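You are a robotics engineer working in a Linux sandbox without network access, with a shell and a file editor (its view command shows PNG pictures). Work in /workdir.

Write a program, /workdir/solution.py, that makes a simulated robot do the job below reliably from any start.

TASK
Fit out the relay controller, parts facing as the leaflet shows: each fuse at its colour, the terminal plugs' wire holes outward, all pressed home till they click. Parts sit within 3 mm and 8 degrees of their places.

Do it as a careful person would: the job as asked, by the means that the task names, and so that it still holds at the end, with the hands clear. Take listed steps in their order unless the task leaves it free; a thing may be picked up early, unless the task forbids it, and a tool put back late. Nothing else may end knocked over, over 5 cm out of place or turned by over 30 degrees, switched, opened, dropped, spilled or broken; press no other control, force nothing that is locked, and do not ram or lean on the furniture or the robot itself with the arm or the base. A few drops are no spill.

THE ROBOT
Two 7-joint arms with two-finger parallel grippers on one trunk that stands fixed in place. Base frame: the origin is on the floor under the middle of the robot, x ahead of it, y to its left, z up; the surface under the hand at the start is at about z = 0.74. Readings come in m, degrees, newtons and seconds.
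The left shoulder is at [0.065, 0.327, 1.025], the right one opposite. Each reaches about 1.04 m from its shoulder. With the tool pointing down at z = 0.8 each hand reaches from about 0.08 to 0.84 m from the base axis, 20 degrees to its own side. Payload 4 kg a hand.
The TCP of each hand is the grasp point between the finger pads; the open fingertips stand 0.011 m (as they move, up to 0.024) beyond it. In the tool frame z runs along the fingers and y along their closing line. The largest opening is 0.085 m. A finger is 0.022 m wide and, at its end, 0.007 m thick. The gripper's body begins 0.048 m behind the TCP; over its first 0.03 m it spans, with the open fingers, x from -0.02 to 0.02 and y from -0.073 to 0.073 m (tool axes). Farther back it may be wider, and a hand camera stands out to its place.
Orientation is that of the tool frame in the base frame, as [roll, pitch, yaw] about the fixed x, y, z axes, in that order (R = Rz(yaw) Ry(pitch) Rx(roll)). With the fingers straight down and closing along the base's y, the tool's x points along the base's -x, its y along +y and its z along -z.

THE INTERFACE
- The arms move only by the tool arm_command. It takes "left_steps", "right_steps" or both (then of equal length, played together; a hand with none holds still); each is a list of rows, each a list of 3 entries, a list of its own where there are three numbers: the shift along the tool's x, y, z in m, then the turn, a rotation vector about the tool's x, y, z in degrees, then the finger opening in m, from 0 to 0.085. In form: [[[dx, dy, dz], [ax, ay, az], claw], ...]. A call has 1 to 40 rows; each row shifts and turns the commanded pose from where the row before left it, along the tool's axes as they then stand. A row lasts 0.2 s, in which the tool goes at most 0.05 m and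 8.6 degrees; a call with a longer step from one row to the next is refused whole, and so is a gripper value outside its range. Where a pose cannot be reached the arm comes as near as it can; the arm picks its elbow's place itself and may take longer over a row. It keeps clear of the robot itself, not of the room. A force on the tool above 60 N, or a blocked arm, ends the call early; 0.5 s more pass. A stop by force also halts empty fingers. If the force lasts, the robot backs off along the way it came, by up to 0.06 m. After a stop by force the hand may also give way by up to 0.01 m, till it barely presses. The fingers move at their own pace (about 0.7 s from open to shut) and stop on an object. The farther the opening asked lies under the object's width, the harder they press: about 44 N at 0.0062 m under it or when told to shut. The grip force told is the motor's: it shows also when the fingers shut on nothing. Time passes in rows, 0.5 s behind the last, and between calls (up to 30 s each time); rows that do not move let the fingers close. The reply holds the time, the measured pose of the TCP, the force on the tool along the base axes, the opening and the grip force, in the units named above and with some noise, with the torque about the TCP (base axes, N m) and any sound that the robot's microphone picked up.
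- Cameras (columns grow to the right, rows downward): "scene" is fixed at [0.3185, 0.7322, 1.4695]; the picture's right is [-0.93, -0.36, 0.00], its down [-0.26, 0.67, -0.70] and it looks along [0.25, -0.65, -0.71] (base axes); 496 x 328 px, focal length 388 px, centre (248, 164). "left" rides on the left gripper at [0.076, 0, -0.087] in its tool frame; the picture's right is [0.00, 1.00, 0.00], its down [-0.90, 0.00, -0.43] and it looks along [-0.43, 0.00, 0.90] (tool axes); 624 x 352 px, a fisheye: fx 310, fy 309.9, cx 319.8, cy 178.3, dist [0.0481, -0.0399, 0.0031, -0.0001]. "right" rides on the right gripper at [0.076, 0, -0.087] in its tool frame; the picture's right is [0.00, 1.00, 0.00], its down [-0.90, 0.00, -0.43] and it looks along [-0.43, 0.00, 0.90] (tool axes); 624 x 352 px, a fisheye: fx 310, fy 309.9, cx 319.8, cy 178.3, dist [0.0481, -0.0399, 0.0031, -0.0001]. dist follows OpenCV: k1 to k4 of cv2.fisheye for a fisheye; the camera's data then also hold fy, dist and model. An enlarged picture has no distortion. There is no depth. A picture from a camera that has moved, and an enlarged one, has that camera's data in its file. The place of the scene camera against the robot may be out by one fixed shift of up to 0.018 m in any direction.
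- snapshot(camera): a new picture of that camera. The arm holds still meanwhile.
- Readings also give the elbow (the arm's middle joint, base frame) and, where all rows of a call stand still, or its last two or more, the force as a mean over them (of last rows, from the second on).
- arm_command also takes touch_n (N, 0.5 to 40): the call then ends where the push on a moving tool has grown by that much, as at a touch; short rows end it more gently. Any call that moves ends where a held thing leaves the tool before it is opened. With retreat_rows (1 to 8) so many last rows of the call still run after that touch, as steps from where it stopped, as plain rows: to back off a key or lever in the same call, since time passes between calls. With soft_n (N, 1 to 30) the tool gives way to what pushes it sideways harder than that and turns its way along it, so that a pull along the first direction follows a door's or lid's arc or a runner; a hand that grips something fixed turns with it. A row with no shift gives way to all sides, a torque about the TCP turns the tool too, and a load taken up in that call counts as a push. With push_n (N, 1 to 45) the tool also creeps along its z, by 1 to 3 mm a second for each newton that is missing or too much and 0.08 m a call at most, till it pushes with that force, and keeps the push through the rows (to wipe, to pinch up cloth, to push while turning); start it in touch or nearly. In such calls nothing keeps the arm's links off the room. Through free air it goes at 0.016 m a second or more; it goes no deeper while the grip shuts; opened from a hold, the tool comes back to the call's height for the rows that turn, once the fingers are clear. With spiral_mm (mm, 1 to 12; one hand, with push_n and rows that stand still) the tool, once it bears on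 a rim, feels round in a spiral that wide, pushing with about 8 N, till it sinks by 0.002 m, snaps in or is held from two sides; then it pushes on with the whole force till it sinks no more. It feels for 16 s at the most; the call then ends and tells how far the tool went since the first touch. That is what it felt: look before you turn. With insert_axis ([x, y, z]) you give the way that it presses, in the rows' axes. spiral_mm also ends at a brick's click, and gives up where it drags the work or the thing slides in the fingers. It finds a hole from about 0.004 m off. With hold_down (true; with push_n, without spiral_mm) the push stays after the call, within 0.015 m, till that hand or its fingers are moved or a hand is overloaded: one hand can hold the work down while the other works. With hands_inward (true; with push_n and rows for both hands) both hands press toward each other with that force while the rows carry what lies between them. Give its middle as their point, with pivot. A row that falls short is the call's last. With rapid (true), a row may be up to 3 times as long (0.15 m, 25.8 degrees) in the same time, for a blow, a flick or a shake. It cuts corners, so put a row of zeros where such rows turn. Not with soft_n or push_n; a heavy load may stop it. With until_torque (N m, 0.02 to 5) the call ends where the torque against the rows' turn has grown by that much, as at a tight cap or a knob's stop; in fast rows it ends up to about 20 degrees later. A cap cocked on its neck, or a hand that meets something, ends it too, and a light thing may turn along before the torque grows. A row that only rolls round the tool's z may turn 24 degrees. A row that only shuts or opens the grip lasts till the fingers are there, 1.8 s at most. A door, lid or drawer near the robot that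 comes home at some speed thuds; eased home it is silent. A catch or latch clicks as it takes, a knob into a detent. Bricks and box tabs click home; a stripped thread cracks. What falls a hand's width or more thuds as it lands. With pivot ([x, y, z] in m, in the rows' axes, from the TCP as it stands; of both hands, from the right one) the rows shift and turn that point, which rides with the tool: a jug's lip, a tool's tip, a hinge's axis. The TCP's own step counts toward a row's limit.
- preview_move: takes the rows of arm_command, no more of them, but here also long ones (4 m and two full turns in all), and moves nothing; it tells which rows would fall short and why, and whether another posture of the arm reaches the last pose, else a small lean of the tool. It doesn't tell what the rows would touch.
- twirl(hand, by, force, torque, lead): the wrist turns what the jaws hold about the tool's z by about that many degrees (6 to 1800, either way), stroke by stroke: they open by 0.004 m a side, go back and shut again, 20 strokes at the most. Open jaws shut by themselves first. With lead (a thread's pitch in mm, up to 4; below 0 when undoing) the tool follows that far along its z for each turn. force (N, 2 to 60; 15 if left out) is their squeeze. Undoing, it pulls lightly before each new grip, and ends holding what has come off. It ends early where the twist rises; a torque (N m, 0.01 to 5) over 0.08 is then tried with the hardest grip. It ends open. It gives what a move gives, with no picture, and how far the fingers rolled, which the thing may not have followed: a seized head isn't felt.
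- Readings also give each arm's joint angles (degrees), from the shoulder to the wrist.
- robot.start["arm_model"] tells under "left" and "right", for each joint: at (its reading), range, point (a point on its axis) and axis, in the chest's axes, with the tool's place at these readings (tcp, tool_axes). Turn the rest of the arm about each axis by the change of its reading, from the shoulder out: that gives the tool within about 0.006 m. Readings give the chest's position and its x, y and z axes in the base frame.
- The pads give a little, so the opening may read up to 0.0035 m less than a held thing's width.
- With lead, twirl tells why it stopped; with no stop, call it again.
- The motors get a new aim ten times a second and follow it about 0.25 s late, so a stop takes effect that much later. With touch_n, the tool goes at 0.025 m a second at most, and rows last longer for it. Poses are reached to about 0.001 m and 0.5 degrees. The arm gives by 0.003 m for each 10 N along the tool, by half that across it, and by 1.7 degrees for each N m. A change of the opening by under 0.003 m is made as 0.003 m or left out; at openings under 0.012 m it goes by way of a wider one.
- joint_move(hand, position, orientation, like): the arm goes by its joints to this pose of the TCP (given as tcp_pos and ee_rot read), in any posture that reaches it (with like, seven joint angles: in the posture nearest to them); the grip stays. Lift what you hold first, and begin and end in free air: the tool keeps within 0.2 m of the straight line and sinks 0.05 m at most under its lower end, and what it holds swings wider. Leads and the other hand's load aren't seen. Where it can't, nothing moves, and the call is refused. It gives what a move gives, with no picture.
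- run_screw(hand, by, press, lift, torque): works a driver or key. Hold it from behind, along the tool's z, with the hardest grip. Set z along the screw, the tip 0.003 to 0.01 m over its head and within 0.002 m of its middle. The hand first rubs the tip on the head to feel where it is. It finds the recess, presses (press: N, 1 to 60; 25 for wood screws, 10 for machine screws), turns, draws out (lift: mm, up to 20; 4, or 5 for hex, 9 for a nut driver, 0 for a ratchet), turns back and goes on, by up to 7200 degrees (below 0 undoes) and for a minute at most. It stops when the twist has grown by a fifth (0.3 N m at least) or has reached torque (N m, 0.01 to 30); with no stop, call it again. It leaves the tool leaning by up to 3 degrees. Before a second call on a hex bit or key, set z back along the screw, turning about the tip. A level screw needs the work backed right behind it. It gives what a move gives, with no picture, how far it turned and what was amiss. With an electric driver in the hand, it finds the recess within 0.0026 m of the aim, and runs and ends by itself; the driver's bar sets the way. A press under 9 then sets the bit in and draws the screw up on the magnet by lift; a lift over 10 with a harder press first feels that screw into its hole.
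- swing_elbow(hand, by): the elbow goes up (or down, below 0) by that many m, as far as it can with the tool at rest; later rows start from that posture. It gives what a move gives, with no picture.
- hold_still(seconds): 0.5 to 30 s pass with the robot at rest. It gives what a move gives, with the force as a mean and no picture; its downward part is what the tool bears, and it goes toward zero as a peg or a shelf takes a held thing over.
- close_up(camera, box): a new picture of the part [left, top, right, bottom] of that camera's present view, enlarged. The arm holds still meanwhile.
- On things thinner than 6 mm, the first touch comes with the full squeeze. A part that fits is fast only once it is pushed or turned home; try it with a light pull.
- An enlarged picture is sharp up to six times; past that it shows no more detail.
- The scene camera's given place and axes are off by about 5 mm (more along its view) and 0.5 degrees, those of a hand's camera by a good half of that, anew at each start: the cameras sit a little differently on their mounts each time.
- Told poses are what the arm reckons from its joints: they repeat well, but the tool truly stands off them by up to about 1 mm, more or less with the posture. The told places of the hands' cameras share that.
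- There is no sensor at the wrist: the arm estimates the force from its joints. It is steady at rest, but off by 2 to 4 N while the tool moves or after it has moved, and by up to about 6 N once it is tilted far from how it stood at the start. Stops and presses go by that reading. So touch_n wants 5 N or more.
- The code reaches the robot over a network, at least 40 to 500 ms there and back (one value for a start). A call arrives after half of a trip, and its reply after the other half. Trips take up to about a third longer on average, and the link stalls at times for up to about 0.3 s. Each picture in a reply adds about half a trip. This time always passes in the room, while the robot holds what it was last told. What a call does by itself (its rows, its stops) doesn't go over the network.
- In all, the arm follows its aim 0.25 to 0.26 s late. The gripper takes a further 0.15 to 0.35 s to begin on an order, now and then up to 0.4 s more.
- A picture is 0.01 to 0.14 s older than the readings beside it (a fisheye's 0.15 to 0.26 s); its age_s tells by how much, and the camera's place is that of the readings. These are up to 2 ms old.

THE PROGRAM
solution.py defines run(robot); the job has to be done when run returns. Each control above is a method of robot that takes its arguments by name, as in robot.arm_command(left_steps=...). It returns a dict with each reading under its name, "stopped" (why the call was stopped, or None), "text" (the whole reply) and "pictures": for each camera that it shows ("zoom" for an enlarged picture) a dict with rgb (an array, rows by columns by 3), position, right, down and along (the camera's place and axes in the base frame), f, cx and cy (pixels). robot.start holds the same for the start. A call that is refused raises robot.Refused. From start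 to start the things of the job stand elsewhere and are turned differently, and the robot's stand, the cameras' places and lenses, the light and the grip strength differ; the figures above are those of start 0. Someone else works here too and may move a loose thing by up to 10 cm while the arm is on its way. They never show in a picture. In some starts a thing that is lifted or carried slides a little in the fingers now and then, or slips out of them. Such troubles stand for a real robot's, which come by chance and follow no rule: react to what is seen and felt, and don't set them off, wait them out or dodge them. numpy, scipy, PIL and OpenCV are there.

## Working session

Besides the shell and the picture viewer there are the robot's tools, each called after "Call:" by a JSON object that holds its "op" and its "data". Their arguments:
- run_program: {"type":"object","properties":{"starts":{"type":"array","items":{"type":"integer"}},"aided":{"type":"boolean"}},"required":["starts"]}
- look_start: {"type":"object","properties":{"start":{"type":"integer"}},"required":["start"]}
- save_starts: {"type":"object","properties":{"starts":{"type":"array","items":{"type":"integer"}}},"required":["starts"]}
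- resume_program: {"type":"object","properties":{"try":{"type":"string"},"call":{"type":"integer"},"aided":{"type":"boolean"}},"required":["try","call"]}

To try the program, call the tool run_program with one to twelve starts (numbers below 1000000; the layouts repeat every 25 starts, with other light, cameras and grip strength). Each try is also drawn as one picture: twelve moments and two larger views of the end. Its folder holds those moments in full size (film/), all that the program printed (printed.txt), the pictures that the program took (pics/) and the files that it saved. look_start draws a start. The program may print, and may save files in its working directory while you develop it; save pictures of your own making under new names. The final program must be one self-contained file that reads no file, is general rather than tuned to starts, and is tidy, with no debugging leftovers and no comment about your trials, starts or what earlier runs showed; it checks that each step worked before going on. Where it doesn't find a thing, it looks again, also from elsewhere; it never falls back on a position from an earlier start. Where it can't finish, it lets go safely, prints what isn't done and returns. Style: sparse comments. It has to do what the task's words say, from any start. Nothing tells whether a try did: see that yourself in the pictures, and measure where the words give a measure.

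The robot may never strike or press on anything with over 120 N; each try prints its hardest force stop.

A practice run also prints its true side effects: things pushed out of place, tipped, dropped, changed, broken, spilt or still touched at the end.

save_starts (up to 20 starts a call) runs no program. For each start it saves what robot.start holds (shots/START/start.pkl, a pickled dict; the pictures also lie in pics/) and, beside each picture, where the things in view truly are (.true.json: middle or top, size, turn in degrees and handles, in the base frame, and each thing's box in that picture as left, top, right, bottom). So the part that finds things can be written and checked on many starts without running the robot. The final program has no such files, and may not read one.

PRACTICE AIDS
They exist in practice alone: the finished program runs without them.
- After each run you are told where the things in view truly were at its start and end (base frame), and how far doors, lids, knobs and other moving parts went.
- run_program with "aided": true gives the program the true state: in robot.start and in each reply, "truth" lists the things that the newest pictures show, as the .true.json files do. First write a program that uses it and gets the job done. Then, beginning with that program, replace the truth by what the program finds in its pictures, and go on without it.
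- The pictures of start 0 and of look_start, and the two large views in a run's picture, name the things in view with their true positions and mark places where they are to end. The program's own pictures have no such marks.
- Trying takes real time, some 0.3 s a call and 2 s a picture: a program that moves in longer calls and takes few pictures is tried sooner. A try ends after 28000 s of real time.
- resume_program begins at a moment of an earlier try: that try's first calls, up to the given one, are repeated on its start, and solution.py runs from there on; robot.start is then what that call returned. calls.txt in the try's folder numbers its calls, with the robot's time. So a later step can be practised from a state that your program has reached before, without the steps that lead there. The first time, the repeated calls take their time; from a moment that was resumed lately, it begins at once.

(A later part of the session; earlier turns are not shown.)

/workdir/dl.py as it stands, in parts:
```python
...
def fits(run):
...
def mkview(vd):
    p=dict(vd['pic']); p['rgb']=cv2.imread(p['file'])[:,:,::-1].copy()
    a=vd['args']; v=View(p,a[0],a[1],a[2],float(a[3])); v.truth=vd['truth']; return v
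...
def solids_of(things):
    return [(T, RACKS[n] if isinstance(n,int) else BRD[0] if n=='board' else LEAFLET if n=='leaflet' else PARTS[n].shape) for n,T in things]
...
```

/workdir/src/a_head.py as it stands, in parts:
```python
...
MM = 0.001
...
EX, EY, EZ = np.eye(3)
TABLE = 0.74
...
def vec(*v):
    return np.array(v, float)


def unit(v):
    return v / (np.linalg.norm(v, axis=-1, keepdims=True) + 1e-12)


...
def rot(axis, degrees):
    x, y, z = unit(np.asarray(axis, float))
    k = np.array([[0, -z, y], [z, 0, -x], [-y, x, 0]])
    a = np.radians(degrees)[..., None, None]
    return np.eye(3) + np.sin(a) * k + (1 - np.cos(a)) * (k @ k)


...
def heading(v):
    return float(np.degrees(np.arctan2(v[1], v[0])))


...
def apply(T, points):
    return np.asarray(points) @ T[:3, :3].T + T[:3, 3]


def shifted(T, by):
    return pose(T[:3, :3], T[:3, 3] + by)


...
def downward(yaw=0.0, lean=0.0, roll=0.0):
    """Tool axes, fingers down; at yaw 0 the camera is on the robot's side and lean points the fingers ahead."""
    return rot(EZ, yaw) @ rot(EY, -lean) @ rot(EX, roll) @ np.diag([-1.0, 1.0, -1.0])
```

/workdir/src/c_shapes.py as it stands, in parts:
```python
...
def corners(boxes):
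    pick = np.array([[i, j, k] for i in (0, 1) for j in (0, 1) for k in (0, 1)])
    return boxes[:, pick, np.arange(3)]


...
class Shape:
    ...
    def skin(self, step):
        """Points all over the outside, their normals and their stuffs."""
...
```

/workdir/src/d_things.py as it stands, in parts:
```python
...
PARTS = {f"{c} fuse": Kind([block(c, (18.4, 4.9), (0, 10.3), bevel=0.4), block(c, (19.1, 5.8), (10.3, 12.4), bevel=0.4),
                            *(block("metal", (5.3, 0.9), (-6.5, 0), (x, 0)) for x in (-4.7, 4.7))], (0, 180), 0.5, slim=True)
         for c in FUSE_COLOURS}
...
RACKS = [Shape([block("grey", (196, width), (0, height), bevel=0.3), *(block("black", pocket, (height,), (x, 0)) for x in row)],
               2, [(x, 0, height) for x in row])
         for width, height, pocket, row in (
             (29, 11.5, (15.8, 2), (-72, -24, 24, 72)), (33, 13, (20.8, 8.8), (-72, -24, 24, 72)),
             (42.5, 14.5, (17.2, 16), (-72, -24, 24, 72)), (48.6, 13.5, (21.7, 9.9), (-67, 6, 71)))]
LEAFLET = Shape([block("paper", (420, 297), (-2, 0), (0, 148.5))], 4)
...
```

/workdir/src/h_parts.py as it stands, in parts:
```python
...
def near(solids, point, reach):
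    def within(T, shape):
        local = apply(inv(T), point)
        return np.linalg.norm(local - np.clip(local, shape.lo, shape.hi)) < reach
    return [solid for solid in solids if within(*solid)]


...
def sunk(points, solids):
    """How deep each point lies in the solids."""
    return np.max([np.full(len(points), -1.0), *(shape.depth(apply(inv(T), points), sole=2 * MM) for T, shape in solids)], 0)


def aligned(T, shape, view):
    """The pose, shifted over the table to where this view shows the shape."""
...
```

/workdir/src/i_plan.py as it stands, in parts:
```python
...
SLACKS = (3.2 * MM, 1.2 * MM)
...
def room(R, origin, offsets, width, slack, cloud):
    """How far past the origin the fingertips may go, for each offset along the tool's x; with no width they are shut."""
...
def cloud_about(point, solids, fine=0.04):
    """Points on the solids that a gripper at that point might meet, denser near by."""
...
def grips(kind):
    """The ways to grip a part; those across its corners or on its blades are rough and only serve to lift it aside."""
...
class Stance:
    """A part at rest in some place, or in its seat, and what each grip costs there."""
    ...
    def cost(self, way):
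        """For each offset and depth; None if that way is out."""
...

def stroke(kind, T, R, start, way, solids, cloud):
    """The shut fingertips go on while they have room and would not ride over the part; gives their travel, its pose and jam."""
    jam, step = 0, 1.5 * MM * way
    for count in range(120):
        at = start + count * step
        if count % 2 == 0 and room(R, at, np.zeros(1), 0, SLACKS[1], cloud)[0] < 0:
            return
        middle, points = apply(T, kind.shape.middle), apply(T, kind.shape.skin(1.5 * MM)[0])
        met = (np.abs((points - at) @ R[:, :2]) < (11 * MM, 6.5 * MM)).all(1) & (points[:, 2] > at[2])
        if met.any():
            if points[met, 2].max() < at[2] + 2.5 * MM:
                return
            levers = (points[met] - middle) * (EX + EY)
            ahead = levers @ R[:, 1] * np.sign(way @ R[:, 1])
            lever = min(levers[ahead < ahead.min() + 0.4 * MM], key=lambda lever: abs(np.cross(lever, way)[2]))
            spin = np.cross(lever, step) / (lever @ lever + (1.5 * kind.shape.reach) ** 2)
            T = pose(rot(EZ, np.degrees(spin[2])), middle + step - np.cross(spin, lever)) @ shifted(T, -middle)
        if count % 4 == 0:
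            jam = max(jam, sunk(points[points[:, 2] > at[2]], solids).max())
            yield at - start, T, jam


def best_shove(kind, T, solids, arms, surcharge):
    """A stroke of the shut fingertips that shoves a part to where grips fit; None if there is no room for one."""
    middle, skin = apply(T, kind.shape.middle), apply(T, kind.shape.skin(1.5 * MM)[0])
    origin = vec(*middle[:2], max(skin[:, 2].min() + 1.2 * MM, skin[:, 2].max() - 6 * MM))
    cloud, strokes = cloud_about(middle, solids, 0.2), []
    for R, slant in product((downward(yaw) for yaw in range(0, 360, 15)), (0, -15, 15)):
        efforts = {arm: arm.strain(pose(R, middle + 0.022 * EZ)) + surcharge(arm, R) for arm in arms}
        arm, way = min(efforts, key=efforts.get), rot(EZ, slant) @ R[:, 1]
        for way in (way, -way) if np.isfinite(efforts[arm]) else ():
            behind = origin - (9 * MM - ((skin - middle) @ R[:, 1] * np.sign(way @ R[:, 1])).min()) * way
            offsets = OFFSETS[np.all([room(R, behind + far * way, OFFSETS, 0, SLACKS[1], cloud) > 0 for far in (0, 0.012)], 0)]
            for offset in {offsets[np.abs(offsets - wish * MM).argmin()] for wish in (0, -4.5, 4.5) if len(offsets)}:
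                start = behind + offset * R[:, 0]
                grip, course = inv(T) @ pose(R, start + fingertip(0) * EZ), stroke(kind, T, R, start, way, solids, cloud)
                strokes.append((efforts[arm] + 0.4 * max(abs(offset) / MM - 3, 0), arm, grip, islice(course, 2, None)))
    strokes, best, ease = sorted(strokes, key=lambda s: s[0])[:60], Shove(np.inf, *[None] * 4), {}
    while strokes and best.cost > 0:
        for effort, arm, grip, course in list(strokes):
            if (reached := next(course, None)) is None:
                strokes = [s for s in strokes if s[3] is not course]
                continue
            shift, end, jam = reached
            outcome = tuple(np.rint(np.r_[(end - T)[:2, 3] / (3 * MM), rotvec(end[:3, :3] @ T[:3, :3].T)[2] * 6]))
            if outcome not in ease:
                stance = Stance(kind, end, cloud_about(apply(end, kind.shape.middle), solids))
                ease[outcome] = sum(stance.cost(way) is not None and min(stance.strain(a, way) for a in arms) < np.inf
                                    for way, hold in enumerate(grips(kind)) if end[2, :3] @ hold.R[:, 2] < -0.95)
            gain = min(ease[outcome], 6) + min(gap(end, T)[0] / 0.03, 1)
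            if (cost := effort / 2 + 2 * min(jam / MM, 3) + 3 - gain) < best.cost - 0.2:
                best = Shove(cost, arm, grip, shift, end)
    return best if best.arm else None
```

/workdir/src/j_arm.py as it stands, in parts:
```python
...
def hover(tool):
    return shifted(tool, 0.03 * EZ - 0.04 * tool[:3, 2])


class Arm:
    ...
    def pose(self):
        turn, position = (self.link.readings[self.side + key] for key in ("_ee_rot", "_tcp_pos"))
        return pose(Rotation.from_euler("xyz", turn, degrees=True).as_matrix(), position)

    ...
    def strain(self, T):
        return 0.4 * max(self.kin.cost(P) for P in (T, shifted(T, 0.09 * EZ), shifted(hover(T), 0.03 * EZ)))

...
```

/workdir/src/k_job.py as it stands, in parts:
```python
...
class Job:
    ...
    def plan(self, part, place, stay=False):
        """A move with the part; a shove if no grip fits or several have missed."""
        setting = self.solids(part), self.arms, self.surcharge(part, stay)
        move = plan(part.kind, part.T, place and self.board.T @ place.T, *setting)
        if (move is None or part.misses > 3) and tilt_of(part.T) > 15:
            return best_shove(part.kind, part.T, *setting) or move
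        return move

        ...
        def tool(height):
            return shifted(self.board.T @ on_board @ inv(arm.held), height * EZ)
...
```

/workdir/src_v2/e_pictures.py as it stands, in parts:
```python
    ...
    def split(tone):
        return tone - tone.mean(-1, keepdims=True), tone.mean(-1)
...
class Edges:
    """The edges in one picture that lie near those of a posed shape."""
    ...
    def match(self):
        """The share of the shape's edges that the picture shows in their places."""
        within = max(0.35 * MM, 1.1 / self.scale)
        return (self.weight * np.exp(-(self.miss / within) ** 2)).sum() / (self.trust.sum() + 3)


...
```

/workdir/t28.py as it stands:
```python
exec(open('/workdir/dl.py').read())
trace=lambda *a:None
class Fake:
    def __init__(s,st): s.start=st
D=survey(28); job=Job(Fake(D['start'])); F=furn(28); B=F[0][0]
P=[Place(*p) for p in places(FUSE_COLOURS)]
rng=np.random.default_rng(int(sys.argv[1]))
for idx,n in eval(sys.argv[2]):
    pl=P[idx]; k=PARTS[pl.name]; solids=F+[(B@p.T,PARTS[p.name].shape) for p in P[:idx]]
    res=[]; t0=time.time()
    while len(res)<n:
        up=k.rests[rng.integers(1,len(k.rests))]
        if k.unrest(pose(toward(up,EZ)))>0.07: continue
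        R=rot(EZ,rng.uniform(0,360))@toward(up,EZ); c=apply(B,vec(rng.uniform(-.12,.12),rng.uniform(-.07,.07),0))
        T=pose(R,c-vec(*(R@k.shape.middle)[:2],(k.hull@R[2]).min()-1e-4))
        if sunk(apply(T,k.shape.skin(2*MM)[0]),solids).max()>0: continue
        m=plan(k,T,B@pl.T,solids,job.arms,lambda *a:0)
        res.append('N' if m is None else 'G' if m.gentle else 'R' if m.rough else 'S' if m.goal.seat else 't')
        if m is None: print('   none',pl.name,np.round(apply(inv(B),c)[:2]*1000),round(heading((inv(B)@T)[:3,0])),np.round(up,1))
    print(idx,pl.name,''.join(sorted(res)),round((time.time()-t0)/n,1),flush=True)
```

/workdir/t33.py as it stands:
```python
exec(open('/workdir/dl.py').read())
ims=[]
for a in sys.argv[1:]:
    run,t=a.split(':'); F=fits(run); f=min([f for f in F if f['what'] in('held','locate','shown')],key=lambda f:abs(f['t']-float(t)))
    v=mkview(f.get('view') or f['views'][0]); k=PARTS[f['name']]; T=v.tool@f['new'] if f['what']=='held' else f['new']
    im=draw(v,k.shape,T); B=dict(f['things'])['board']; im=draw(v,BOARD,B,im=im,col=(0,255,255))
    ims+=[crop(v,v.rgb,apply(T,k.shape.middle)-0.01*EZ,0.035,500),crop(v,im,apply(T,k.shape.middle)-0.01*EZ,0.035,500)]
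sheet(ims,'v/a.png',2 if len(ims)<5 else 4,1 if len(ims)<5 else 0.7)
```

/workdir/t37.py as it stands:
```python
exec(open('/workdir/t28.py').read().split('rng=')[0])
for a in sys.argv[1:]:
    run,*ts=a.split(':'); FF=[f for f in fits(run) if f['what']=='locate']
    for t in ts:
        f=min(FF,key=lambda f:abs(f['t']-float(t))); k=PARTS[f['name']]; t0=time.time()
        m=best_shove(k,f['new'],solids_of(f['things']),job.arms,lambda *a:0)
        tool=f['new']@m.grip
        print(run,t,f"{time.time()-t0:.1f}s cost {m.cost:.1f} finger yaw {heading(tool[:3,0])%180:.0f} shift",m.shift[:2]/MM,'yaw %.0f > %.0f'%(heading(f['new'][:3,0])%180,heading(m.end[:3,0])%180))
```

```bash
cd /workdir && cat src/h_parts.py
```

```text
# ---------------------------------------------------------------- finding the parts

def near(solids, point, reach):
    def within(T, shape):
        local = apply(inv(T), point)
        return np.linalg.norm(local - np.clip(local, shape.lo, shape.hi)) < reach
    return [solid for solid in solids if within(*solid)]


def screens_of(solids):
    return [(T, shape.cores) for T, shape in solids]


def sunk(points, solids):
    """How deep each point lies in the solids."""
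    return np.max([np.full(len(points), -1.0), *(shape.depth(apply(inv(T), points), sole=2 * MM) for T, shape in solids)], 0)


def aligned(T, shape, view):
    """The pose, shifted over the table to where this view shows the shape."""
    def prior(_):
        return lambda P: np.r_[(P[:3, 3] - T[:3, 3]) / (vec(1, 1, 0.05) * MM), rotvec(P[:3, :3] @ T[:3, :3].T) / (1e-4, 1e-4, 2e-3)]
    if view.shows(view.project(apply(T, shape.edges[0]))).sum() < 80:
        return T
    return refine(shape, T, [view], prior, (6, 3.5, 2, 1.2))


class Sight:
    """What a view shows that the known solids do not explain; paper may show any colour."""

    def __init__(self, view, solids):
        self.view, self.solids = view, []
        self.masks = np.zeros((len(STUFFS) + 1, *(view.size[::-1] // 2 + 1).astype(int)), np.uint8)
        self.masks[STUFFS.index("mat")] = 1
        for T, boxes in view.screens:
            for box in boxes:
                self.paint(T, box, -1)
        self.learn(solids)

    def learn(self, solids):
        for T, shape in solids:
            T = T if shape is LEAFLET else aligned(T, shape, self.view)
            self.solids.append((T, shape))
            for box, stuff in zip(shape.boxes, shape.stuffs):
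                self.paint(T, box, stuff)
            if STUFFS[shape.stuffs[0]] == "laminate":
                for covered in ("mat", "grey"):
                    self.paint(T, shape.boxes[0] * (0.96, 0.94, 0), STUFFS.index(covered), 0)
        self.masks[:-1] |= self.masks[STUFFS.index("paper")]
        self.allowed = np.packbits(self.masks, 0).transpose(1, 2, 0).copy()

    def paint(self, T, box, stuff, value=1):
        points = apply(T, corners(box[None] + vec(-1, 1)[:, None] * 1.2 * MM)[0])
        if apply(inv(self.view.T), points)[:, 2].max() > 0.02:
            cv2.fillConvexPoly(self.masks[stuff], cv2.convexHull((self.view.project(points) / 2).round().astype(np.int32)), value)

    def odds(self, uv):
        """How much likelier each stuff is than the backdrop, from -1 to 1."""
        allowed = np.unpackbits(sample(self.allowed, uv / 2, cv2.INTER_NEAREST), -1)[..., :len(STUFFS) + 1] > 0
        stuffs = self.view.stuffs(uv)
        backdrop = np.where(allowed[..., :-1], stuffs, -9).max(-1, keepdims=True)
        return np.tanh((stuffs - backdrop) / 3) * (self.view.shows(uv, 0) & ~allowed[..., -1])[..., None]

    def seeds(self, names):
        """Spots that have the colours of these parts: strength, name and place."""
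        view = self.view
        pitch = 1.5 * MM * view.scale(view.on_level(view.size / 2, TABLE))
        uv = grid(np.arange(0, view.size[0], pitch), np.arange(0, view.size[1], pitch))
        odds, found = np.maximum(self.odds(uv), 0), []
        strange = (ndimage.uniform_filter(odds.max(-1), 3) > 0.35).astype(np.uint8)
        odds[cv2.dilate(cv2.erode(strange, np.ones((37, 37))), np.ones((43, 43))) > 0] = 0
        for name in names:
            kind = PARTS[name]
            layer = ndimage.gaussian_filter(odds[..., kind.telling].max(-1), np.sqrt(kind.area) / (9 * MM))
            at = np.argwhere((layer > 0.15) & (layer == ndimage.maximum_filter(layer, int(kind.shape.reach / MM))))
            ring = np.array([rot(EZ, a)[:2, 0] for a in range(0, 360, 30)]) * kind.shape.reach / (1.2 * MM)
            around = np.sort(sample(layer, (at[:, None] + ring)[..., ::-1]), 1)[:, -4:].mean(1)
            found += [(s, name, view.on_level(p * pitch, TABLE + 0.01))
                      for s, p in zip(layer[tuple(at.T)] - around, at) if s > 0.15]
        return found

    def guesses(self, kind, point, flat_ones=5, others=2):
        """Poses whose templates fit about that point, best first, each with its score and whether it lies flat."""
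        view, (frames, shares) = self.view, kind.templates
        F = toward(EZ, unit(point - view.eye))
        steps = (np.arange(83) - 41) * kind.cell / 2
        fine = self.odds(view.project(point + grid(steps, steps, [0])[:, :, 0] @ F.T))[..., kind.stuffs]
        fine = cv2.GaussianBlur(fine.astype(np.float32), (0, 0), 0.6)
        cells = grid(*[np.arange(-14, 15) * 2.0] * 2, [0])[:, :, 0]
        turns, middles, scores = [], [], []
        for roll in (rot(EZ, a) for a in range(0, 360, 12)):
            patch = sample(fine, (cells @ roll.T)[..., 1::-1] + 41).reshape(29, 29, -1)
            windows = np.lib.stride_tricks.sliding_window_view(patch, (19, 19, len(kind.stuffs)))
            fits = windows.reshape(121, -1) @ shares.T
            turns.append(F @ roll @ frames.transpose(0, 2, 1))
            middles.append(point + cells[9:20, 9:20].reshape(-1, 3)[fits.argmax(0)] @ (F @ roll).T * kind.cell / 2)
            scores.append(fits.max(0) * kind.cell ** 2 / kind.area)
        turns, middles, scores = (np.concatenate(c) for c in (turns, middles, scores))
        nearness = turns[:, 2] @ kind.rests.T
        guesses = []
        for flat, count in ((True, flat_ones), (False, others)):
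            left = np.where((nearness.max(1) > 0.98) == flat, scores, -np.inf)
            for _ in range(count):
                i = left.argmax()
                R = toward(turns[i] @ kind.rests[nearness[i].argmax()], EZ) @ turns[i] if flat else turns[i]
                if left[i] > max(0.6 * scores.max(), 0.1):
                    guesses.append((scores[i], pose(R, middles[i] - R @ kind.shape.middle), flat))
                for S in kind.turns:
                    left[(turns * (turns[i] @ S[:3, :3])).sum((1, 2)) > 2.6] = -np.inf
        return sorted(guesses, key=lambda g: -g[0])

    def colour_fit(self, kind, T, screens):
        """How well the colours bear out the part at that pose and end at its outline, 1 at best."""
        eye, middle = self.view.eye, apply(T, kind.shape.middle)
        steps = (np.arange(38) - 18.5) * kind.cell * 0.6
        rays = unit(middle - eye + grid(steps, steps, [0]).reshape(-1, 3) @ toward(EZ, middle - eye).T)
        way, stuff = kind.shape.cast(apply(inv(T), eye), rays @ T[:3, :3])
        odds = self.odds(self.view.project(eye + rays))
        seen = np.flatnonzero(stuff >= 0)
        seen = seen[~hidden(eye + rays[seen] * way[seen, None], eye, screens + self.view.screens)]
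        off = ndimage.distance_transform_edt((stuff < 0).reshape(38, 38)).ravel()
        around = np.maximum(odds[(off > 1) & (off < 5)], 0)
        spill = np.maximum(around[:, kind.telling].max(1), 0.6 * around[:, kind.stuffs].max(1))
        return (odds[seen, stuff[seen]].sum() - spill.sum()) / (len(seen) + 12)

    def score(self, kind, T, screens):
        return self.colour_fit(kind, T, screens) + Edges(kind.shape, T, self.view, 0.8 * MM, screens).match()


class Relief:
    """How high the solids reach about a point; their sides are drawn in, as their places are not exact."""

    def __init__(self, solids, point, reach):
        solids = [solid for solid in solids if solid[1] is not LEAFLET]
        steps = np.arange(-reach, reach, MM)
        sky = grid(point[0] + steps, point[1] + steps, [1.0]).reshape(-1, 3)
        drops = [shape.cast(apply(inv(T), sky), np.tile(-T[2, :3], (len(sky), 1)))[0] for T, shape in solids]
        heights = 1 - np.min([np.full(len(sky), 1 - TABLE), *drops], 0).reshape(len(steps), -1)
        self.origin, self.heights = sky[0, :2], ndimage.minimum_filter(heights, 5).astype(np.float32)
        self.pockets = np.array([EZ, *(apply(T, pocket) for T, shape in solids for pocket in shape.pockets)])

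    def in_pocket(self, T, shifts=np.zeros((1, 3))):
        return (np.linalg.norm(T[:3, 3] + shifts[:, None] - self.pockets, axis=2).min(1) < 6 * MM) & (T[2, 2] > 0.8)

    def settle(self, kind, T, eye):
        """Slides the pose along the line of sight to its lowest clear place; the tenon may be sunk in a pocket."""
        way, skin = eye - apply(T, kind.shape.middle), kind.shape.skin(4 * MM)[0]
        lifts = np.outer(TABLE - apply(T, kind.hull)[:, 2].min() + np.arange(200) * 0.25 * MM, way / way[2])
        points = apply(T, skin) + lifts[:, None]
        depth = sample(self.heights, (points[..., :2] - self.origin)[..., ::-1] / MM, cv2.INTER_NEAREST) - points[..., 2]
        depth[np.outer(self.in_pocket(T, lifts), skin[:, 2] < -1e-6)] = 0
        return shifted(T, lifts[(depth.max(1) < 0.15 * MM).argmax()])


def fit_part(kind, guesses, sights, expected=None):
    """The best of the guesses once laid on the pictures' edges: its score, near 2 at best, and its pose."""
    views, eye, middle = [sight.view for sight in sights], sights[0].view.eye, apply(guesses[0][1], kind.shape.middle)
    solids = near(sights[0].solids, middle, kind.shape.reach + 0.025)
    screens, relief = screens_of(solids), Relief(solids, middle, kind.shape.reach + 0.03)

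    def tried(T, flat, reaches):
        def resting(now):
            height = apply(relief.settle(kind, now, eye), kind.shape.middle)[2]
            up = kind.rests[(kind.rests @ now[2, :3]).argmax()]
            return lambda P: np.r_[(apply(P, kind.shape.middle)[2] - height) / (0.05 * MM), flat * P[:2, :3] @ up / 0.002]
        T = refine(kind.shape, T, views, resting, reaches, screens)
        leaning = sunk(apply(T, kind.shape.skin(4 * MM)[0]), solids).max() > -2 * MM
        if relief.in_pocket(T)[0]:
            doubt = -0.1 if flat else 0.15
        else:
            doubt = (0.1 if leaning else 0.3) * (not flat) + kind.unrest(T) * (0.5 if leaning and not flat else 1)
            doubt += 0.3 * (kind.slim and T[2, 2] > 0.75)
        if expected is not None and np.less(kind.apart(T, expected), (6 * MM, 20)).all():
            doubt -= 0.15
        return np.mean([sight.score(kind, T, screens) for sight in sights]) - doubt, T, flat
    tries = sorted((tried(relief.settle(kind, T, eye), flat, (2.5, 1.6, 1)) for _, T, flat in guesses), key=lambda t: -t[0])
    best = tries[:2 + len(tries) // 12]
    tries = [*(tried(T, flat, (1.5, 1, 0.7)) for _, T, flat in best), *(tried(T, False, (2, 1.4, 1, 0.7)) for _, T, _ in best[:-1] or best)]
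    return max(tries, key=lambda t: t[0])[:2]


def fit_thoroughly(kind, point, sights):
    """For a part that shows poorly: tries every way that it can lie there."""
    turns = []
    for R in (rot(EZ, yaw) @ toward(up, EZ) for up in kind.rests for yaw in range(0, 360, 24)):
        if not any(((other @ S[:3, :3]) * R).sum() > 2.9 for other in turns for S in kind.turns):
            turns.append(R)
    lying = [(0, pose(R, point - R @ kind.shape.middle), True) for R in turns]
    return fit_part(kind, lying + sights[0].guesses(kind, point, 8, 16), sights)


def fit_held(kind, held, sight):
    """Score and pose in the tool's frame of a part between the pads, where it can only have slid and swung."""
    tool = sight.view.tool
    T, axis, anchor = tool @ held, held[1, :3], apply(inv(held), fingertip(0.02) * EZ)

    def tried(P, reaches, slide, swing):
        def misfits(Q):
            slid = (apply(Q, anchor) - apply(T, anchor)) @ tool[:3, :3]
            tipped = (Q[:3, :3] @ axis) @ tool[:3, [0, 2]]
            return np.r_[slid / vec(slide, 0.1, slide) / MM, tipped / 0.002, rotvec(Q[:3, :3].T @ T[:3, :3]) / swing]
        P = refine(kind.shape, P, [sight.view], lambda _: misfits, reaches)
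        distance, turn = kind.apart(P, T)
        edges = Edges(kind.shape, P, sight.view, 0.8 * MM)
        score = (1.5 * edges.match() + 0.5 * max(sight.colour_fit(kind, P, []), 0)) * min(1, (edges.share + 0.01) / share)
        return score - 16 * distance - 0.008 * turn - 0.16 * (swing > 0.01), P
    share = Edges(kind.shape, T, sight.view, MM).share + 0.01
    best = tried(T, (2, 1.2, 0.8, 0.5), 0.12, 0.001)
    first = best  #DEV
    if best[0] < 1.3 or kind.apart(best[1], T)[0] > MM:
        pivot = pose(tool[:3, :3], apply(T, anchor))
        starts = (pivot @ pose(rot(EY, swing), MM * vec(x, 0, z)) @ inv(pivot) @ T
                  for swing in (-16, 0, 16) for x in (-4, 0, 4) for z in (-3, 0, 3, 6, 10))
        other = max((tried(P, (2.5, 1.5), 0.5, 1) for P in starts), key=lambda t: t[0])[1]
        straight = pose(T[:3, :3], apply(other, kind.shape.middle) - T[:3, :3] @ kind.shape.middle)
        best = max(best, tried(other, (1.2, 0.8, 0.5), 0.5, 1), tried(straight, (1.5, 1, 0.7, 0.5), 0.5, 0.001),
                   key=lambda t: t[0])
    if best is not first: trace("  (stiff fit", first[0], *kind.apart(first[1], T) * vec(1000, 1), ")")  #DEV
    return best[0], inv(tool) @ best[1]


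def plug_facing(T, sights):
    """A plug's pose, turned round if the long side that shows best has holes where it should be blank, or the reverse."""
    x, middle = np.arange(-9.75, 10, 0.5), PARTS["plug"].shape.middle
    for sight in sights:
        squareness = unit(apply(inv(T), sight.view.eye) - middle)[1]
        band = apply(T, grid(x, [6.25 * np.sign(squareness)], [4, 5.5, 7]).reshape(-1, 3) * MM)
        screens = sight.view.screens + screens_of(near(sight.solids, band[0], 0.05))
        if abs(squareness) > 0.25 and hidden(band, sight.view.eye, screens).mean() < 0.3:
            green = sight.view.tone(sight.view.project(band))[:, 1].reshape(-1, 3).mean(1)
            stripes = abs((np.gradient(green)[3:-3] * np.hanning(34) * np.exp(0.4j * np.pi * x[3:-3])).mean())
            trace("  stripes", stripes * 100, squareness)  #DEV
            return T if (stripes > 0.007) == (squareness < 0) else T @ pose(rot(EZ, 180))
    return T


def overlap(name, T, parts):
    """The share of the part's core that lies within the others, each a name with a pose."""
    shape = PARTS[name].shape
    core = apply(T, shape.skin(4 * MM)[0] * 0.7 + shape.middle * 0.3)
    return (sunk(core, [(P, PARTS[other].shape) for other, P in parts]) > 0).mean()


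def candidates(sights, wanted):
    """Score, name and pose of whatever might be one of the wanted parts."""
    spots = []
    for strength, name, point, sight in sorted(((*seed, s) for s in sights for seed in s.seeds(set(wanted))), key=lambda s: -s[0]):
        uv, scale, reach = sight.view.project(point), sight.view.scale(point), PARTS[name].shape.reach
        entry = (strength ** 2 * scale * min(min(*uv, *(sight.view.size - uv)) / scale / reach + 0.01, 1.3), point, sight)
        same = [entries for other, entries in spots if other == name and np.linalg.norm(entries[0][1] - point) < 0.9 * reach]
        same[0].append(entry) if same else spots.append((name, [entry]))
    for name in sorted(set(wanted)):
        kind, sure = PARTS[name], []
        queue = sorted((sorted(e, key=lambda e: -e[0]) for other, e in spots if other == name), key=lambda e: -e[0][0])
        for entries in queue[:wanted.count(name) + 8]:
            for _, point, sight in entries[:2]:
                guesses = sight.guesses(kind, point)
                if not guesses or overlap(name, guesses[0][1], sure) > 0.3:
                    break
                score, T = fit_part(kind, guesses, [sight])
                yield score, name, T
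                if score > 1.35 and overlap(name, T, sure) < 0.1:
                    sure.append((name, T))
                if not 0.6 < score < 1.35:
                    break
            if len(sure) == wanted.count(name):
                break


def find_parts(sights, wanted):
    """Looks for the parts in the list, the large ones first; gives the name and pose of each that is found."""
    wanted, found = list(wanted), []
    for small in (False, True, None):
        names, before = [name for name in wanted if small in (None, PARTS[name].area < 4e-4)], len(found)
        for score, name, T in sorted(candidates(sights, names), key=lambda c: -c[0]) if names else ():
            if score > 0.9 and name in wanted and overlap(name, T, found) < 0.1:
                found.append((name, T))
                wanted.remove(name)
        for sight in sights if wanted else ():
            sight.learn([(T, PARTS[name].shape) for name, T in found[before:]])
    return found
```

```bash
cd /workdir && python3 t33.py 044_start124:134.2 044_start124:148.3 044_start124:169.6 044_start124:303.6
```

```text
(no output)
```

View /workdir/v/a.png

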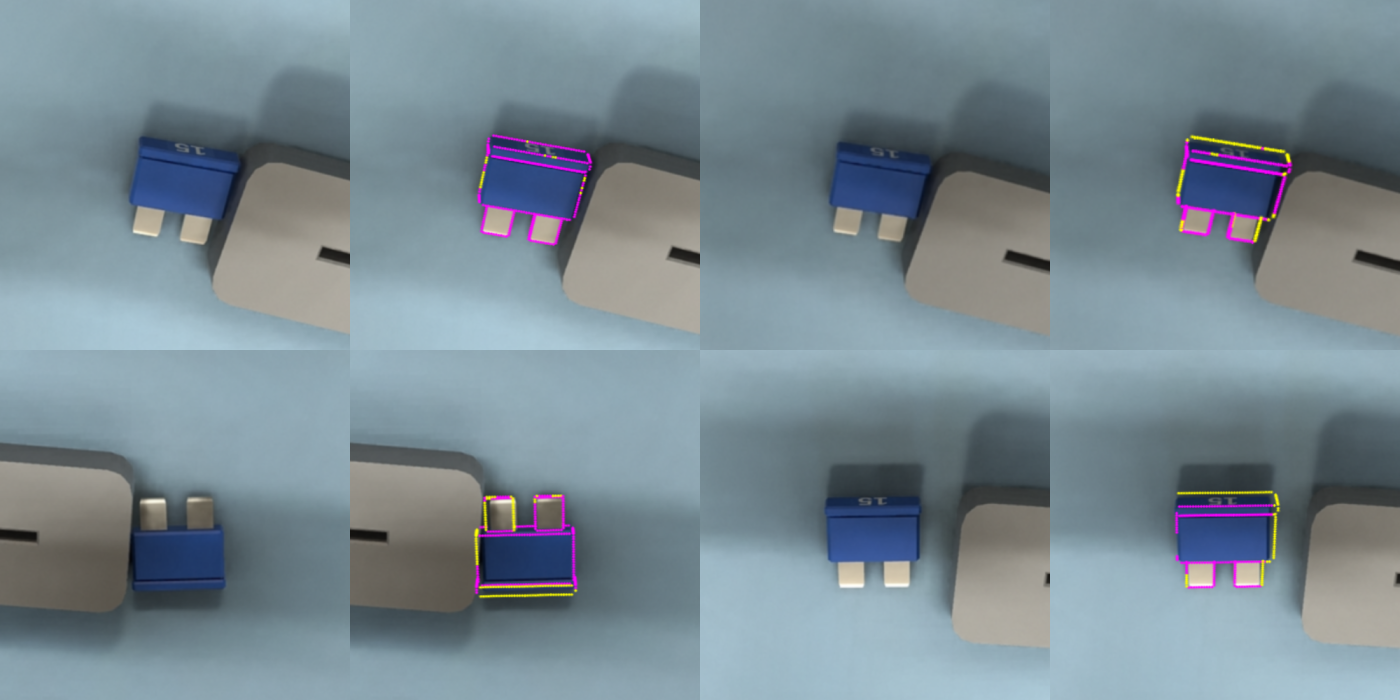

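```bash
cd /workdir && cat src/e_pictures.py | sed -n 55,151p; cat > t39.py <<'E'
exec(open('/workdir/t28.py').read().split('rng=')[0])
FF=[f for f in fits('044_start124') if f['what']=='locate']
for t in (134.2,148.3,164.3,169.6,303.6,648,790):
    f=min(FF,key=lambda f:abs(f['t']-t)); v=mkview(f['views'][0]); so=solids_of(f['things'])
    T,sh=[s for s in near(so,vec(.63,.25,.745),0.02) if s[1] in RACKS][0]
    tr=[(x['name'],x['centre']) for x in v.truth if 'holder' in x['name'] and abs(x['centre'][0]-.63)<.02]
    print(f['t'],T[:3,3]*1000,tr)
    print('   ',[ (d,round(((A:=aligned(shifted(T,d*MM*EY),sh,v))[1,3]-T[1,3])/MM,1),round(Edges(sh,A,v,0.8*MM).match(),2)) for d in (-16,-8,0,8,16)])
E
python3 t39.py
```

```text
        return self.T[:3, 3]

    def project(self, points):
        p = apply(inv(self.T), points)
        return self.centre + self.f * p[..., :2] / np.maximum(p[..., 2:], 0.01)

    def shows(self, uv, border=3):
        return ((uv >= border) & (uv <= self.size - 1 - border)).all(-1)

    def on_level(self, uv, z):
        m = (np.asarray(uv, float) - self.centre) / self.f
        d = np.concatenate([m, np.ones_like(m[..., :1])], -1) @ self.T[:3, :3].T
        return self.eye + d * (z - self.eye[2]) / np.minimum(d[..., 2:], -1e-3)

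    def scale(self, point):
        """Pixels to a metre at that point."""
        return self.f / max(apply(inv(self.T), point)[2], 0.01)

    def tone(self, uv):
        return np.log(sample(self.rgb, uv).astype(np.float32) + 12)

    def stuffs(self, uv):
        """The log-likelihood of each stuff at these pixels."""
        rgb = sample(self.rgb, uv)
        tone = np.log(rgb * np.where(rgb.min(-1, keepdims=True) > 225, 1, self.gain) + 12)
        i = np.clip((tone - LEVELS[0]) / (LEVELS[1] - LEVELS[0]) + 0.5, 0, 47).astype(int)
        return likelihoods()[i @ (48 * 48, 48, 1)]


class Edges:
    """The edges in one picture that lie near those of a posed shape."""

    def __init__(self, shape, T, view, reach, screens=(), most=500):
        p, d, crease = shape.outline(apply(inv(T), view.eye))
        uv = view.project(apply(T, p))
        i = np.flatnonzero(view.shows(uv))
        i = i[~hidden(apply(T, p[i]), view.eye, [*screens, *view.screens])]
        self.share = len(i) / max(len(p), 1)
        i = i[::1 + len(i) // most]
        self.view, self.points, uv = view, p[i], uv[i]
        along = unit(view.project(apply(T, p[i] + d[i] * 1e-4)) - uv)
        self.normal = along[:, ::-1] * vec(-1, 1)
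        self.scale = view.scale(apply(T, p[i].mean(0) if len(i) else shape.middle))
        pixels = max(2.0, reach * self.scale)
        pitch = max(0.7, pixels / 12)
        t = np.arange(-np.ceil(pixels / pitch) - 3, np.ceil(pixels / pitch) + 4) * pitch
        spread = vec(-1, 0, 1) * max(1.2, 0.35 * MM * self.scale)
        taps = uv[:, None, None] + t[:, None, None] * self.normal[:, None, None] + spread[:, None] * along[:, None, None]
        change = ndimage.gaussian_filter1d(view.tone(taps).mean(2), max(0.8, 0.08 * MM * self.scale / pitch), 1, 1)
        force = np.linalg.norm(change - 0.6 * change.mean(2, keepdims=True), axis=2)[:, 2:-2]
        force, t = force * max(2.0, 0.3 * MM * self.scale / pitch), t[2:-2]
        peak = (force[:, 1:-1] >= force[:, :-2]) & (force[:, 1:-1] > force[:, 2:])
        merit = peak * np.tanh(force[:, 1:-1] / 0.25) * np.exp(-(t[1:-1] / pixels) ** 2)
        k, rows = merit.argmax(1) + 1, np.arange(len(i))
        a, b, c = force[rows, k - 1], force[rows, k], force[rows, k + 1]
        offset = t[k] + pitch * np.clip((a - c) / (2 * np.minimum(a - 2 * b + c, -1e-9)), -1, 1)
        self.found, self.miss = uv + offset[:, None] * self.normal, offset / self.scale
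        self.trust = np.where(crease[i], 0.5, 1.0)
        self.weight = self.trust * peak[rows, k - 1] * np.clip((b - 0.012) / 0.06, 0, 1)

    def errors(self, T):
        return ((self.view.project(apply(T, self.points)) - self.found) * self.normal).sum(1) / self.scale

    def match(self):
        """The share of the shape's edges that the picture shows in their places."""
        within = max(0.35 * MM, 1.1 / self.scale)
        return (self.weight * np.exp(-(self.miss / within) ** 2)).sum() / (self.trust.sum() + 3)


def refine(shape, T, views, prior, reaches, screens=()):
    """Lays the shape's edges on the pictures'; prior(T) gives a function that tells misfits in units of their spread."""
    for reach in reaches:
        edges = [Edges(shape, T, view, reach * MM, screens) for view in views]
        weights, misfits = np.concatenate([e.weight for e in edges]), prior(T)
        width = 0.45 * max(reach * MM, 1.5 / min(e.scale for e in edges))

        def moved(x):
            turn = from_rotvec(x[3:])
            return T @ pose(turn, x[:3] + shape.middle - turn @ shape.middle)

        def residuals(x):
            return np.concatenate([*(e.errors(moved(x)) / width for e in edges), misfits(moved(x)), x[:3] / 0.004, x[3:] / 0.15])
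        x = np.zeros(6)
        first = residuals(x)
        J = np.stack([(residuals(1e-5 * e) - first) / 1e-5 for e in np.eye(6)], 1)
        for _ in range(3):
            r = first + J @ x
            w = np.ones(len(r))
            w[:len(weights)] = weights / (1 + r[:len(weights)] ** 2) ** 2
            x = x - np.linalg.solve((J.T * w) @ J, (J.T * w) @ r)
        T = moved(x)
    return T


def level_at(z, spread):
    """The prior of a thing that stands level with its origin at that height."""
    return lambda _: lambda T: np.r_[T[2, :2] / 1e-4, (T[2, 3] - z) / spread]
134.2 [630.37 155.13 740.04] []
    [(-16, np.float64(-15.6), np.float64(0.21)), (-8, np.float64(-7.9), np.float64(0.21)), (0, np.float64(-0.0), np.float64(0.34)), (8, np.float64(8.4), np.float64(0.2)), (16, np.float64(16.0), np.float64(0.19))]
148.3 [631.45 155.63 740.04] []
    [(-16, np.float64(-15.9), np.float64(0.2)), (-8, np.float64(-8.0), np.float64(0.32)), (0, np.float64(0.1), np.float64(0.2)), (8, np.float64(8.0), np.float64(0.14)), (16, np.float64(16.0), np.float64(0.11))]
164.3 [631.63 156.51 740.05] []
    [(-16, np.float64(-16.2), np.float64(0.34)), (-8, np.float64(-9.0), np.float64(0.47)), (0, np.float64(0.1), np.float64(0.3)), (8, np.float64(8.6), np.float64(0.24)), (16, np.float64(16.0), np.float64(0.21))]
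169.6 [631.5  156.16 740.05] []
    [(-16, np.float64(-16.2), np.float64(0.36)), (-8, np.float64(-8.5), np.float64(0.49)), (0, np.float64(-1.1), np.float64(0.34)), (8, np.float64(9.5), np.float64(0.28)), (16, np.float64(16.0), np.float64(0.22))]
303.6 [631.77 156.   740.07] []
    [(-16, np.float64(-15.0), np.float64(0.45)), (-8, np.float64(-6.7), np.float64(0.32)), (0, np.float64(0.1), np.float64(0.12)), (8, np.float64(9.0), np.float64(0.18)), (16, np.float64(16.0), np.float64(0.17))]
648.3 [632.32 154.33 740.12] []
    [(-16, np.float64(-13.6), np.float64(0.46)), (-8, np.float64(-6.5), np.float64(0.42)), (0, np.float64(-0.3), np.float64(0.32)), (8, np.float64(8.6), np.float64(0.27)), (16, np.float64(16.0), np.float64(0.24))]
789.5 [632.31 154.5  740.14] []
    [(-16, np.float64(-16.0), np.float64(0.23)), (-8, np.float64(-9.6), np.float64(0.25)), (0, np.float64(-0.3), np.float64(0.24)), (8, np.float64(7.8), np.float64(0.23)), (16, np.float64(16.8), np.float64(0.11))]
```

```bash
cd /workdir && cat > t40.py <<'E'
exec(open('/workdir/t28.py').read().split('rng=')[0])
f=min([f for f in fits('044_start124') if f['what']=='locate'],key=lambda f:abs(f['t']-134.2)); k=PARTS[f['name']]; T=f['new']; so=solids_of(f['things'])
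print(T)
m=best_shove(k,T,so,job.arms,lambda *a:0); tool=T@m.grip; c=apply(T,k.shape.middle)
print(m.cost,m.shift/MM,heading(tool[:3,0]),(tool[:3,3]-c)/MM,(m.end-T)[:3,3]/MM)
print(plan(k,T,None,so,job.arms,lambda *a:0))
cloud=cloud_about(c,so,0.2)
for yaw in range(0,360,45):
    R=downward(yaw); print(yaw,[round(a.strain(pose(R,c+0.022*EZ)),1) for a in job.arms],end='; ')
E
python3 t40.py; python3 t36.py 044_start124
```

```text
[[ 0.08  0.04  1.    0.63]
 [-1.    0.    0.08  0.26]
 [ 0.   -1.    0.04  0.74]
 [ 0.    0.    0.    1.  ]]
2.4906115355859493 [-11.59  -3.11   0.  ] 90.00000000003931 [18.65  6.5  23.05] [-10.16  -2.38   0.  ]
None
0 [0.1, inf]; 45 [0.0, inf]; 90 [0.0, inf]; 135 [0.0, inf]; 180 [0.0, inf]; 225 [0.0, inf]; 270 [0.0, inf]; 315 [0.0, inf]; 142 finger yaw 15 shift [ 6.8 -9.8] part yaw 95 pred 92 got 95 moved pred [ 5.6  -8.78] got [ 8.4  -5.89]
502 finger yaw 45 shift [-8.3  8.7] part yaw 94 pred 95 got 93 moved pred [-7.44  7.38] got [-0.36  1.84]
```

View /workdir/v/a.png

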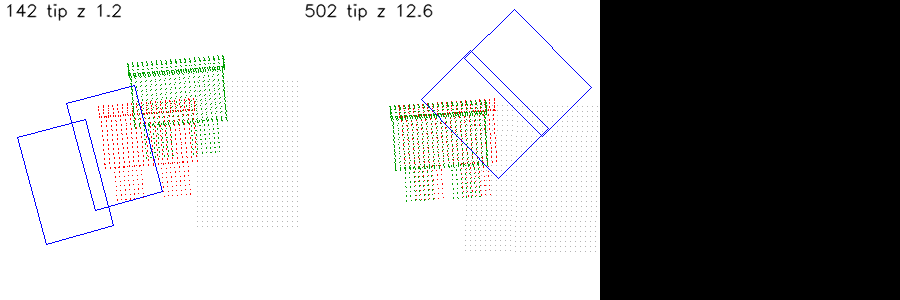

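```bash
cd /workdir && grep -n "def depth" -A12 src/c_shapes.py; grep -n "RACKS" -B1 -A8 src/d_things.py | head -50; cat >> t40.py <<'E'
print()
R=downward(15); way=unit(vec(6,-10.39,0)); start=vec(*c[:2],TABLE+1.2*MM)-0.02*way
for shift,end,jam in islice(stroke(k,T,R,start,way,so,cloud),6): print(shift/MM,(end-T)[:3,3]/MM,jam/MM)
E
python3 t40.py | tail -7
```

```text
140:    def depth(self, points, boxes=None, sole=0.0):
141-        """How deep the points lie in a block, counted from its sides or top; below 0 outside."""
142-        boxes = self.boxes[self.solid] if boxes is None else boxes
143-        over = points[:, None] - boxes[:, 0]
144-        over[..., 2] = np.where(over[..., 2] > -sole, np.inf, over[..., 2])
145-        return np.minimum(over, boxes[:, 1] - points[:, None]).min(2).max(1)
117-BOARD = board_shape(["paper"] * 4)
118:RACKS = [Shape([block("grey", (196, width), (0, height), bevel=0.3), *(block("black", pocket, (height,), (x, 0)) for x in row)],
119-               2, [(x, 0, height) for x in row])
120-         for width, height, pocket, row in (
121-             (29, 11.5, (15.8, 2), (-72, -24, 24, 72)), (33, 13, (20.8, 8.8), (-72, -24, 24, 72)),
122-             (42.5, 14.5, (17.2, 16), (-72, -24, 24, 72)), (48.6, 13.5, (21.7, 9.9), (-67, 6, 71)))]
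123-LEAFLET = Shape([block("paper", (420, 297), (-2, 0), (0, 148.5))], 4)
124-LEAFLET_FOOT = Shape([block("paper", (420, 195), (0, 1), (0, 97.5))], 4)
125-LEAFLET_SLOPE = pose(rot(EX, 60))
 [ 0.    0.    0.    1.  ]]
2.4906115355859493 [-11.59  -3.11   0.  ] 90.00000000003931 [18.65  6.5  23.05] [-10.16  -2.38   0.  ]
None
0 [0.1, inf]; 45 [0.0, inf]; 90 [0.0, inf]; 135 [0.0, inf]; 180 [0.0, inf]; 225 [0.0, inf]; 270 [0.0, inf]; 315 [0.0, inf]; 
[0. 0. 0.] [0. 0. 0.] 0.0
[ 3.  -5.2  0. ] [ 1.44 -2.6   0.  ] 1.2152706257624601
[  6.   -10.39   0.  ] [ 4.3  -7.81  0.  ] 6.428387763208254
```

```bash
cd /workdir && cat > t41.py <<'E'
exec(open('/workdir/t28.py').read().split('rng=')[0])
FF=fits('044_start124')
for f in FF[:9]:
    print(f['t'],f['what'],[(n,(T[:3,3]*1000).round(1).tolist()) for n,T in f['things'] if n==0 or n=='blue fuse'])
f=[f for f in FF if f['t']<118][-1]; th=f['things']; T=[T for n,T in th if n=='blue fuse'][0]; k=PARTS['blue fuse']
so=solids_of([x for x in th if x[0]!='blue fuse'])
m=best_shove(k,T,so,job.arms,lambda *a:0); tool=T@m.grip; c=apply(T,k.shape.middle)
print(m.cost,m.shift/MM,heading(tool[:3,0]),(tool[:3,3]-c)/MM,(m.end-T)[:3,3]/MM)
E
python3 t41.py
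```

```text
71.5 locate [(0, [630.2, 154.5, 740.0]), ('blue fuse', [628.4, 262.1, 742.4])]
74.8 locate [(0, [630.0, 154.4, 740.0]), ('blue fuse', [628.4, 262.1, 742.4])]
74.8 grasp [(0, [630.0, 154.4, 740.0]), ('blue fuse', [628.4, 262.1, 742.4])]
89.3 held [(0, [630.0, 154.4, 740.0]), ('blue fuse', [628.4, 262.1, 742.4])]
92.5 held [(0, [630.0, 154.4, 740.0]), ('blue fuse', [628.4, 262.1, 742.4])]
106.0 shown [(0, [630.0, 154.4, 740.0]), ('blue fuse', [628.4, 262.1, 742.4])]
129.2 locate [(0, [630.0, 155.5, 740.0])]
134.2 locate [(0, [630.4, 155.1, 740.0])]
148.3 locate [(0, [631.4, 155.6, 740.0])]
2.6595503792947772 [  6.   -10.39   0.  ] 15.000000000239154 [-9.3  16.11 23.06] [ 5.   -9.11  0.  ]
```

```bash
cd /workdir && python3 - <<'E'
p='src/i_plan.py'; s=open(p).read()
old=s[s.index("def stroke("):s.index("def best_shove")]
new='''def stroke(kind, T, R, start, way, solids, cloud):
    """The shut fingertips go on while they and the part have room; gives their travel, its pose and how deep it jams."""
    step, jams = 1.5 * MM * way, []
    for count in range(120):
        at = start + count * step
        if count % 2 == 0 and room(R, at, np.zeros(1), 0, SLACKS[1], cloud)[0] < 0:
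            return
        middle, points = apply(T, kind.shape.middle), apply(T, kind.shape.skin(1.5 * MM)[0])
        met = (np.abs((points - at) @ R[:, :2]) < (11 * MM, 6.5 * MM)).all(1) & (points[:, 2] > at[2])
        if met.any():
            if points[met, 2].max() < at[2] + 2.5 * MM:
                return
            levers = (points[met] - middle) * (EX + EY)
            ahead = levers @ R[:, 1] * np.sign(way @ R[:, 1])
            lever = min(levers[ahead < ahead.min() + 0.4 * MM], key=lambda lever: abs(np.cross(lever, way)[2]))
            spin = np.cross(lever, step) / (lever @ lever + (1.5 * kind.shape.reach) ** 2)
            T = pose(rot(EZ, np.degrees(spin[2])), middle + step - np.cross(spin, lever)) @ shifted(T, -middle)
        if count % 4 == 0:
            jams.append(max(sunk(points[points[:, 2] > at[2]], solids).max(), 0))
            if jams[-1] > jams[0] + 2.5 * MM:
                return
            yield at - start, T, max(jams) - jams[0]


'''
s=s.replace(old,new).replace("[:60], Shove","[:160], Shove").replace("2 * min(jam / MM, 3)","2 * jam / MM")
open(p,'w').write(s)
E
python3 t41.py | tail -1; python3 t37.py 044_start124:134 042_start9:100:142:175:213:376 042_start13:190 043_start21:100 044_start123:360:1170
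```

```text
-3.180021466732138 [-18.  -0.   0.] 75.00000000042881 [22.36  4.35 23.06] [-14.51   1.48   0.  ]
044_start124 134 1.7s cost -1.0 finger yaw 75 shift [-12.  -0.] yaw 95 > 90
042_start9 100 6.8s cost -4.0 finger yaw 15 shift [  0. -84.] yaw 15 > 17
042_start9 142 3.9s cost -0.5 finger yaw 150 shift [-12.42 -46.36] yaw 15 > 26
042_start9 175 3.0s cost -1.8 finger yaw 150 shift [ -9.32 -34.77] yaw 15 > 30
042_start9 213 2.9s cost -1.5 finger yaw 165 shift [-15.   -25.98] yaw 18 > 28
042_start9 376 2.1s cost -0.8 finger yaw 15 shift [  0. -24.] yaw 12 > 13
042_start13 190 2.7s cost -3.3 finger yaw 120 shift [-11.59  -3.11] yaw 115 > 118
043_start21 100 5.7s cost -2.0 finger yaw 30 shift [-9.32 34.77] yaw 0 > 25
044_start123 360 2.9s cost -1.8 finger yaw 30 shift [-9.32 34.77] yaw 170 > 151
044_start123 1170 3.7s cost -3.3 finger yaw 135 shift [8.49 8.49] yaw 132 > 133
```

```bash
cd /workdir && cat > t42.py <<'E'
exec(open('/workdir/t28.py').read().split('rng=')[0])
FF=[f for f in fits('044_start124') if f['what']=='locate']; f=FF[-1]; k=PARTS['relay']; T=f['new']; so=solids_of(f['things']); c=apply(T,k.shape.middle)
print(f['t'],f['name'],T); Lf=dict(f['things'])['leaflet']; print(apply(Lf,corners(LEAFLET.boxes)[0])[::2])
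src=Stance(k,T,cloud_about(c,so)); free=Stance(k,T,np.zeros((0,3))); arm=job.arms[0]
for w,g in enumerate(grips(k)):
    R=T[:3,:3]@g.R
    if free.cost(w) is None: continue
    P=T@pose(g.R,g.middle-0.022*g.R[:,2]); cs=[arm.kin.cost(X) for X in (P,shifted(P,.09*EZ),shifted(hover(P),.03*EZ))]
    if np.isfinite(cs[0]): print(w,'rough'*g.rough,'z',R[:,2],'x',R[:,0],'w',round(g.width/MM),np.round(cs,1),None if src.cost(w) is None else src.cost(w).min())
E
python3 t42.py; python3 t33.py 044_start124:2250
```

```text
2263.2 relay [[ 0.   -1.    0.06  0.91]
 [ 0.    0.06  1.    0.09]
 [-1.    0.    0.    0.75]
 [ 0.    0.    0.    1.  ]]
[[ 0.8   0.04  0.74]
 [ 0.94  0.03  1.  ]
 [ 0.75 -0.37  0.74]
 [ 0.9  -0.39  1.  ]]Traceback (most recent call last):
  File "/workdir/t42.py", line 9, in <module>
    if np.isfinite(cs[0]): print(w,'rough'*g.rough,'z',R[:,2],'x',R[:,0],'w',round(g.width/MM),np.round(cs,1),None if src.cost(w) is None else src.cost(w).min())
                                   ~~~~~~~^~~~~~~~
TypeError: can't multiply sequence by non-int of type 'numpy.bool'
```

```bash
cd /workdir && sed -i "s/'rough'\*g.rough/'rough'*int(g.rough)/" t42.py && python3 t42.py | tail -40
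```

```text
2263.2 relay [[ 0.   -1.    0.06  0.91]
 [ 0.    0.06  1.    0.09]
 [-1.    0.    0.    0.75]
 [ 0.    0.    0.    1.  ]]
[[ 0.8   0.04  0.74]
 [ 0.94  0.03  1.  ]
 [ 0.75 -0.37  0.74]
 [ 0.9  -0.39  1.  ]]
215  z [ 0.94 -0.05 -0.34] x [ 0.34 -0.02  0.94] w 40 [0.1 0.1 0.1] None
217  z [ 0.86 -0.05 -0.5 ] x [ 0.5  -0.03  0.87] w 40 [0.1 0.2 0.1] None
219  z [ 0.76 -0.04 -0.64] x [ 0.64 -0.04  0.77] w 40 [0.4 0.5 0.4] None
220  z [ 0.64 -0.04 -0.77] x [-0.76  0.04 -0.64] w 40 [0.1 0.1 0.1] None
221  z [ 0.64 -0.04 -0.77] x [ 0.76 -0.04  0.64] w 40 [0.1 0.1 0.1] None
222  z [ 0.5  -0.03 -0.87] x [-0.86  0.05 -0.5 ] w 40 [0.6 0.6 0.2] None
223  z [ 0.5  -0.03 -0.87] x [ 0.86 -0.05  0.5 ] w 40 [0.3 0.1 0. ] None
```

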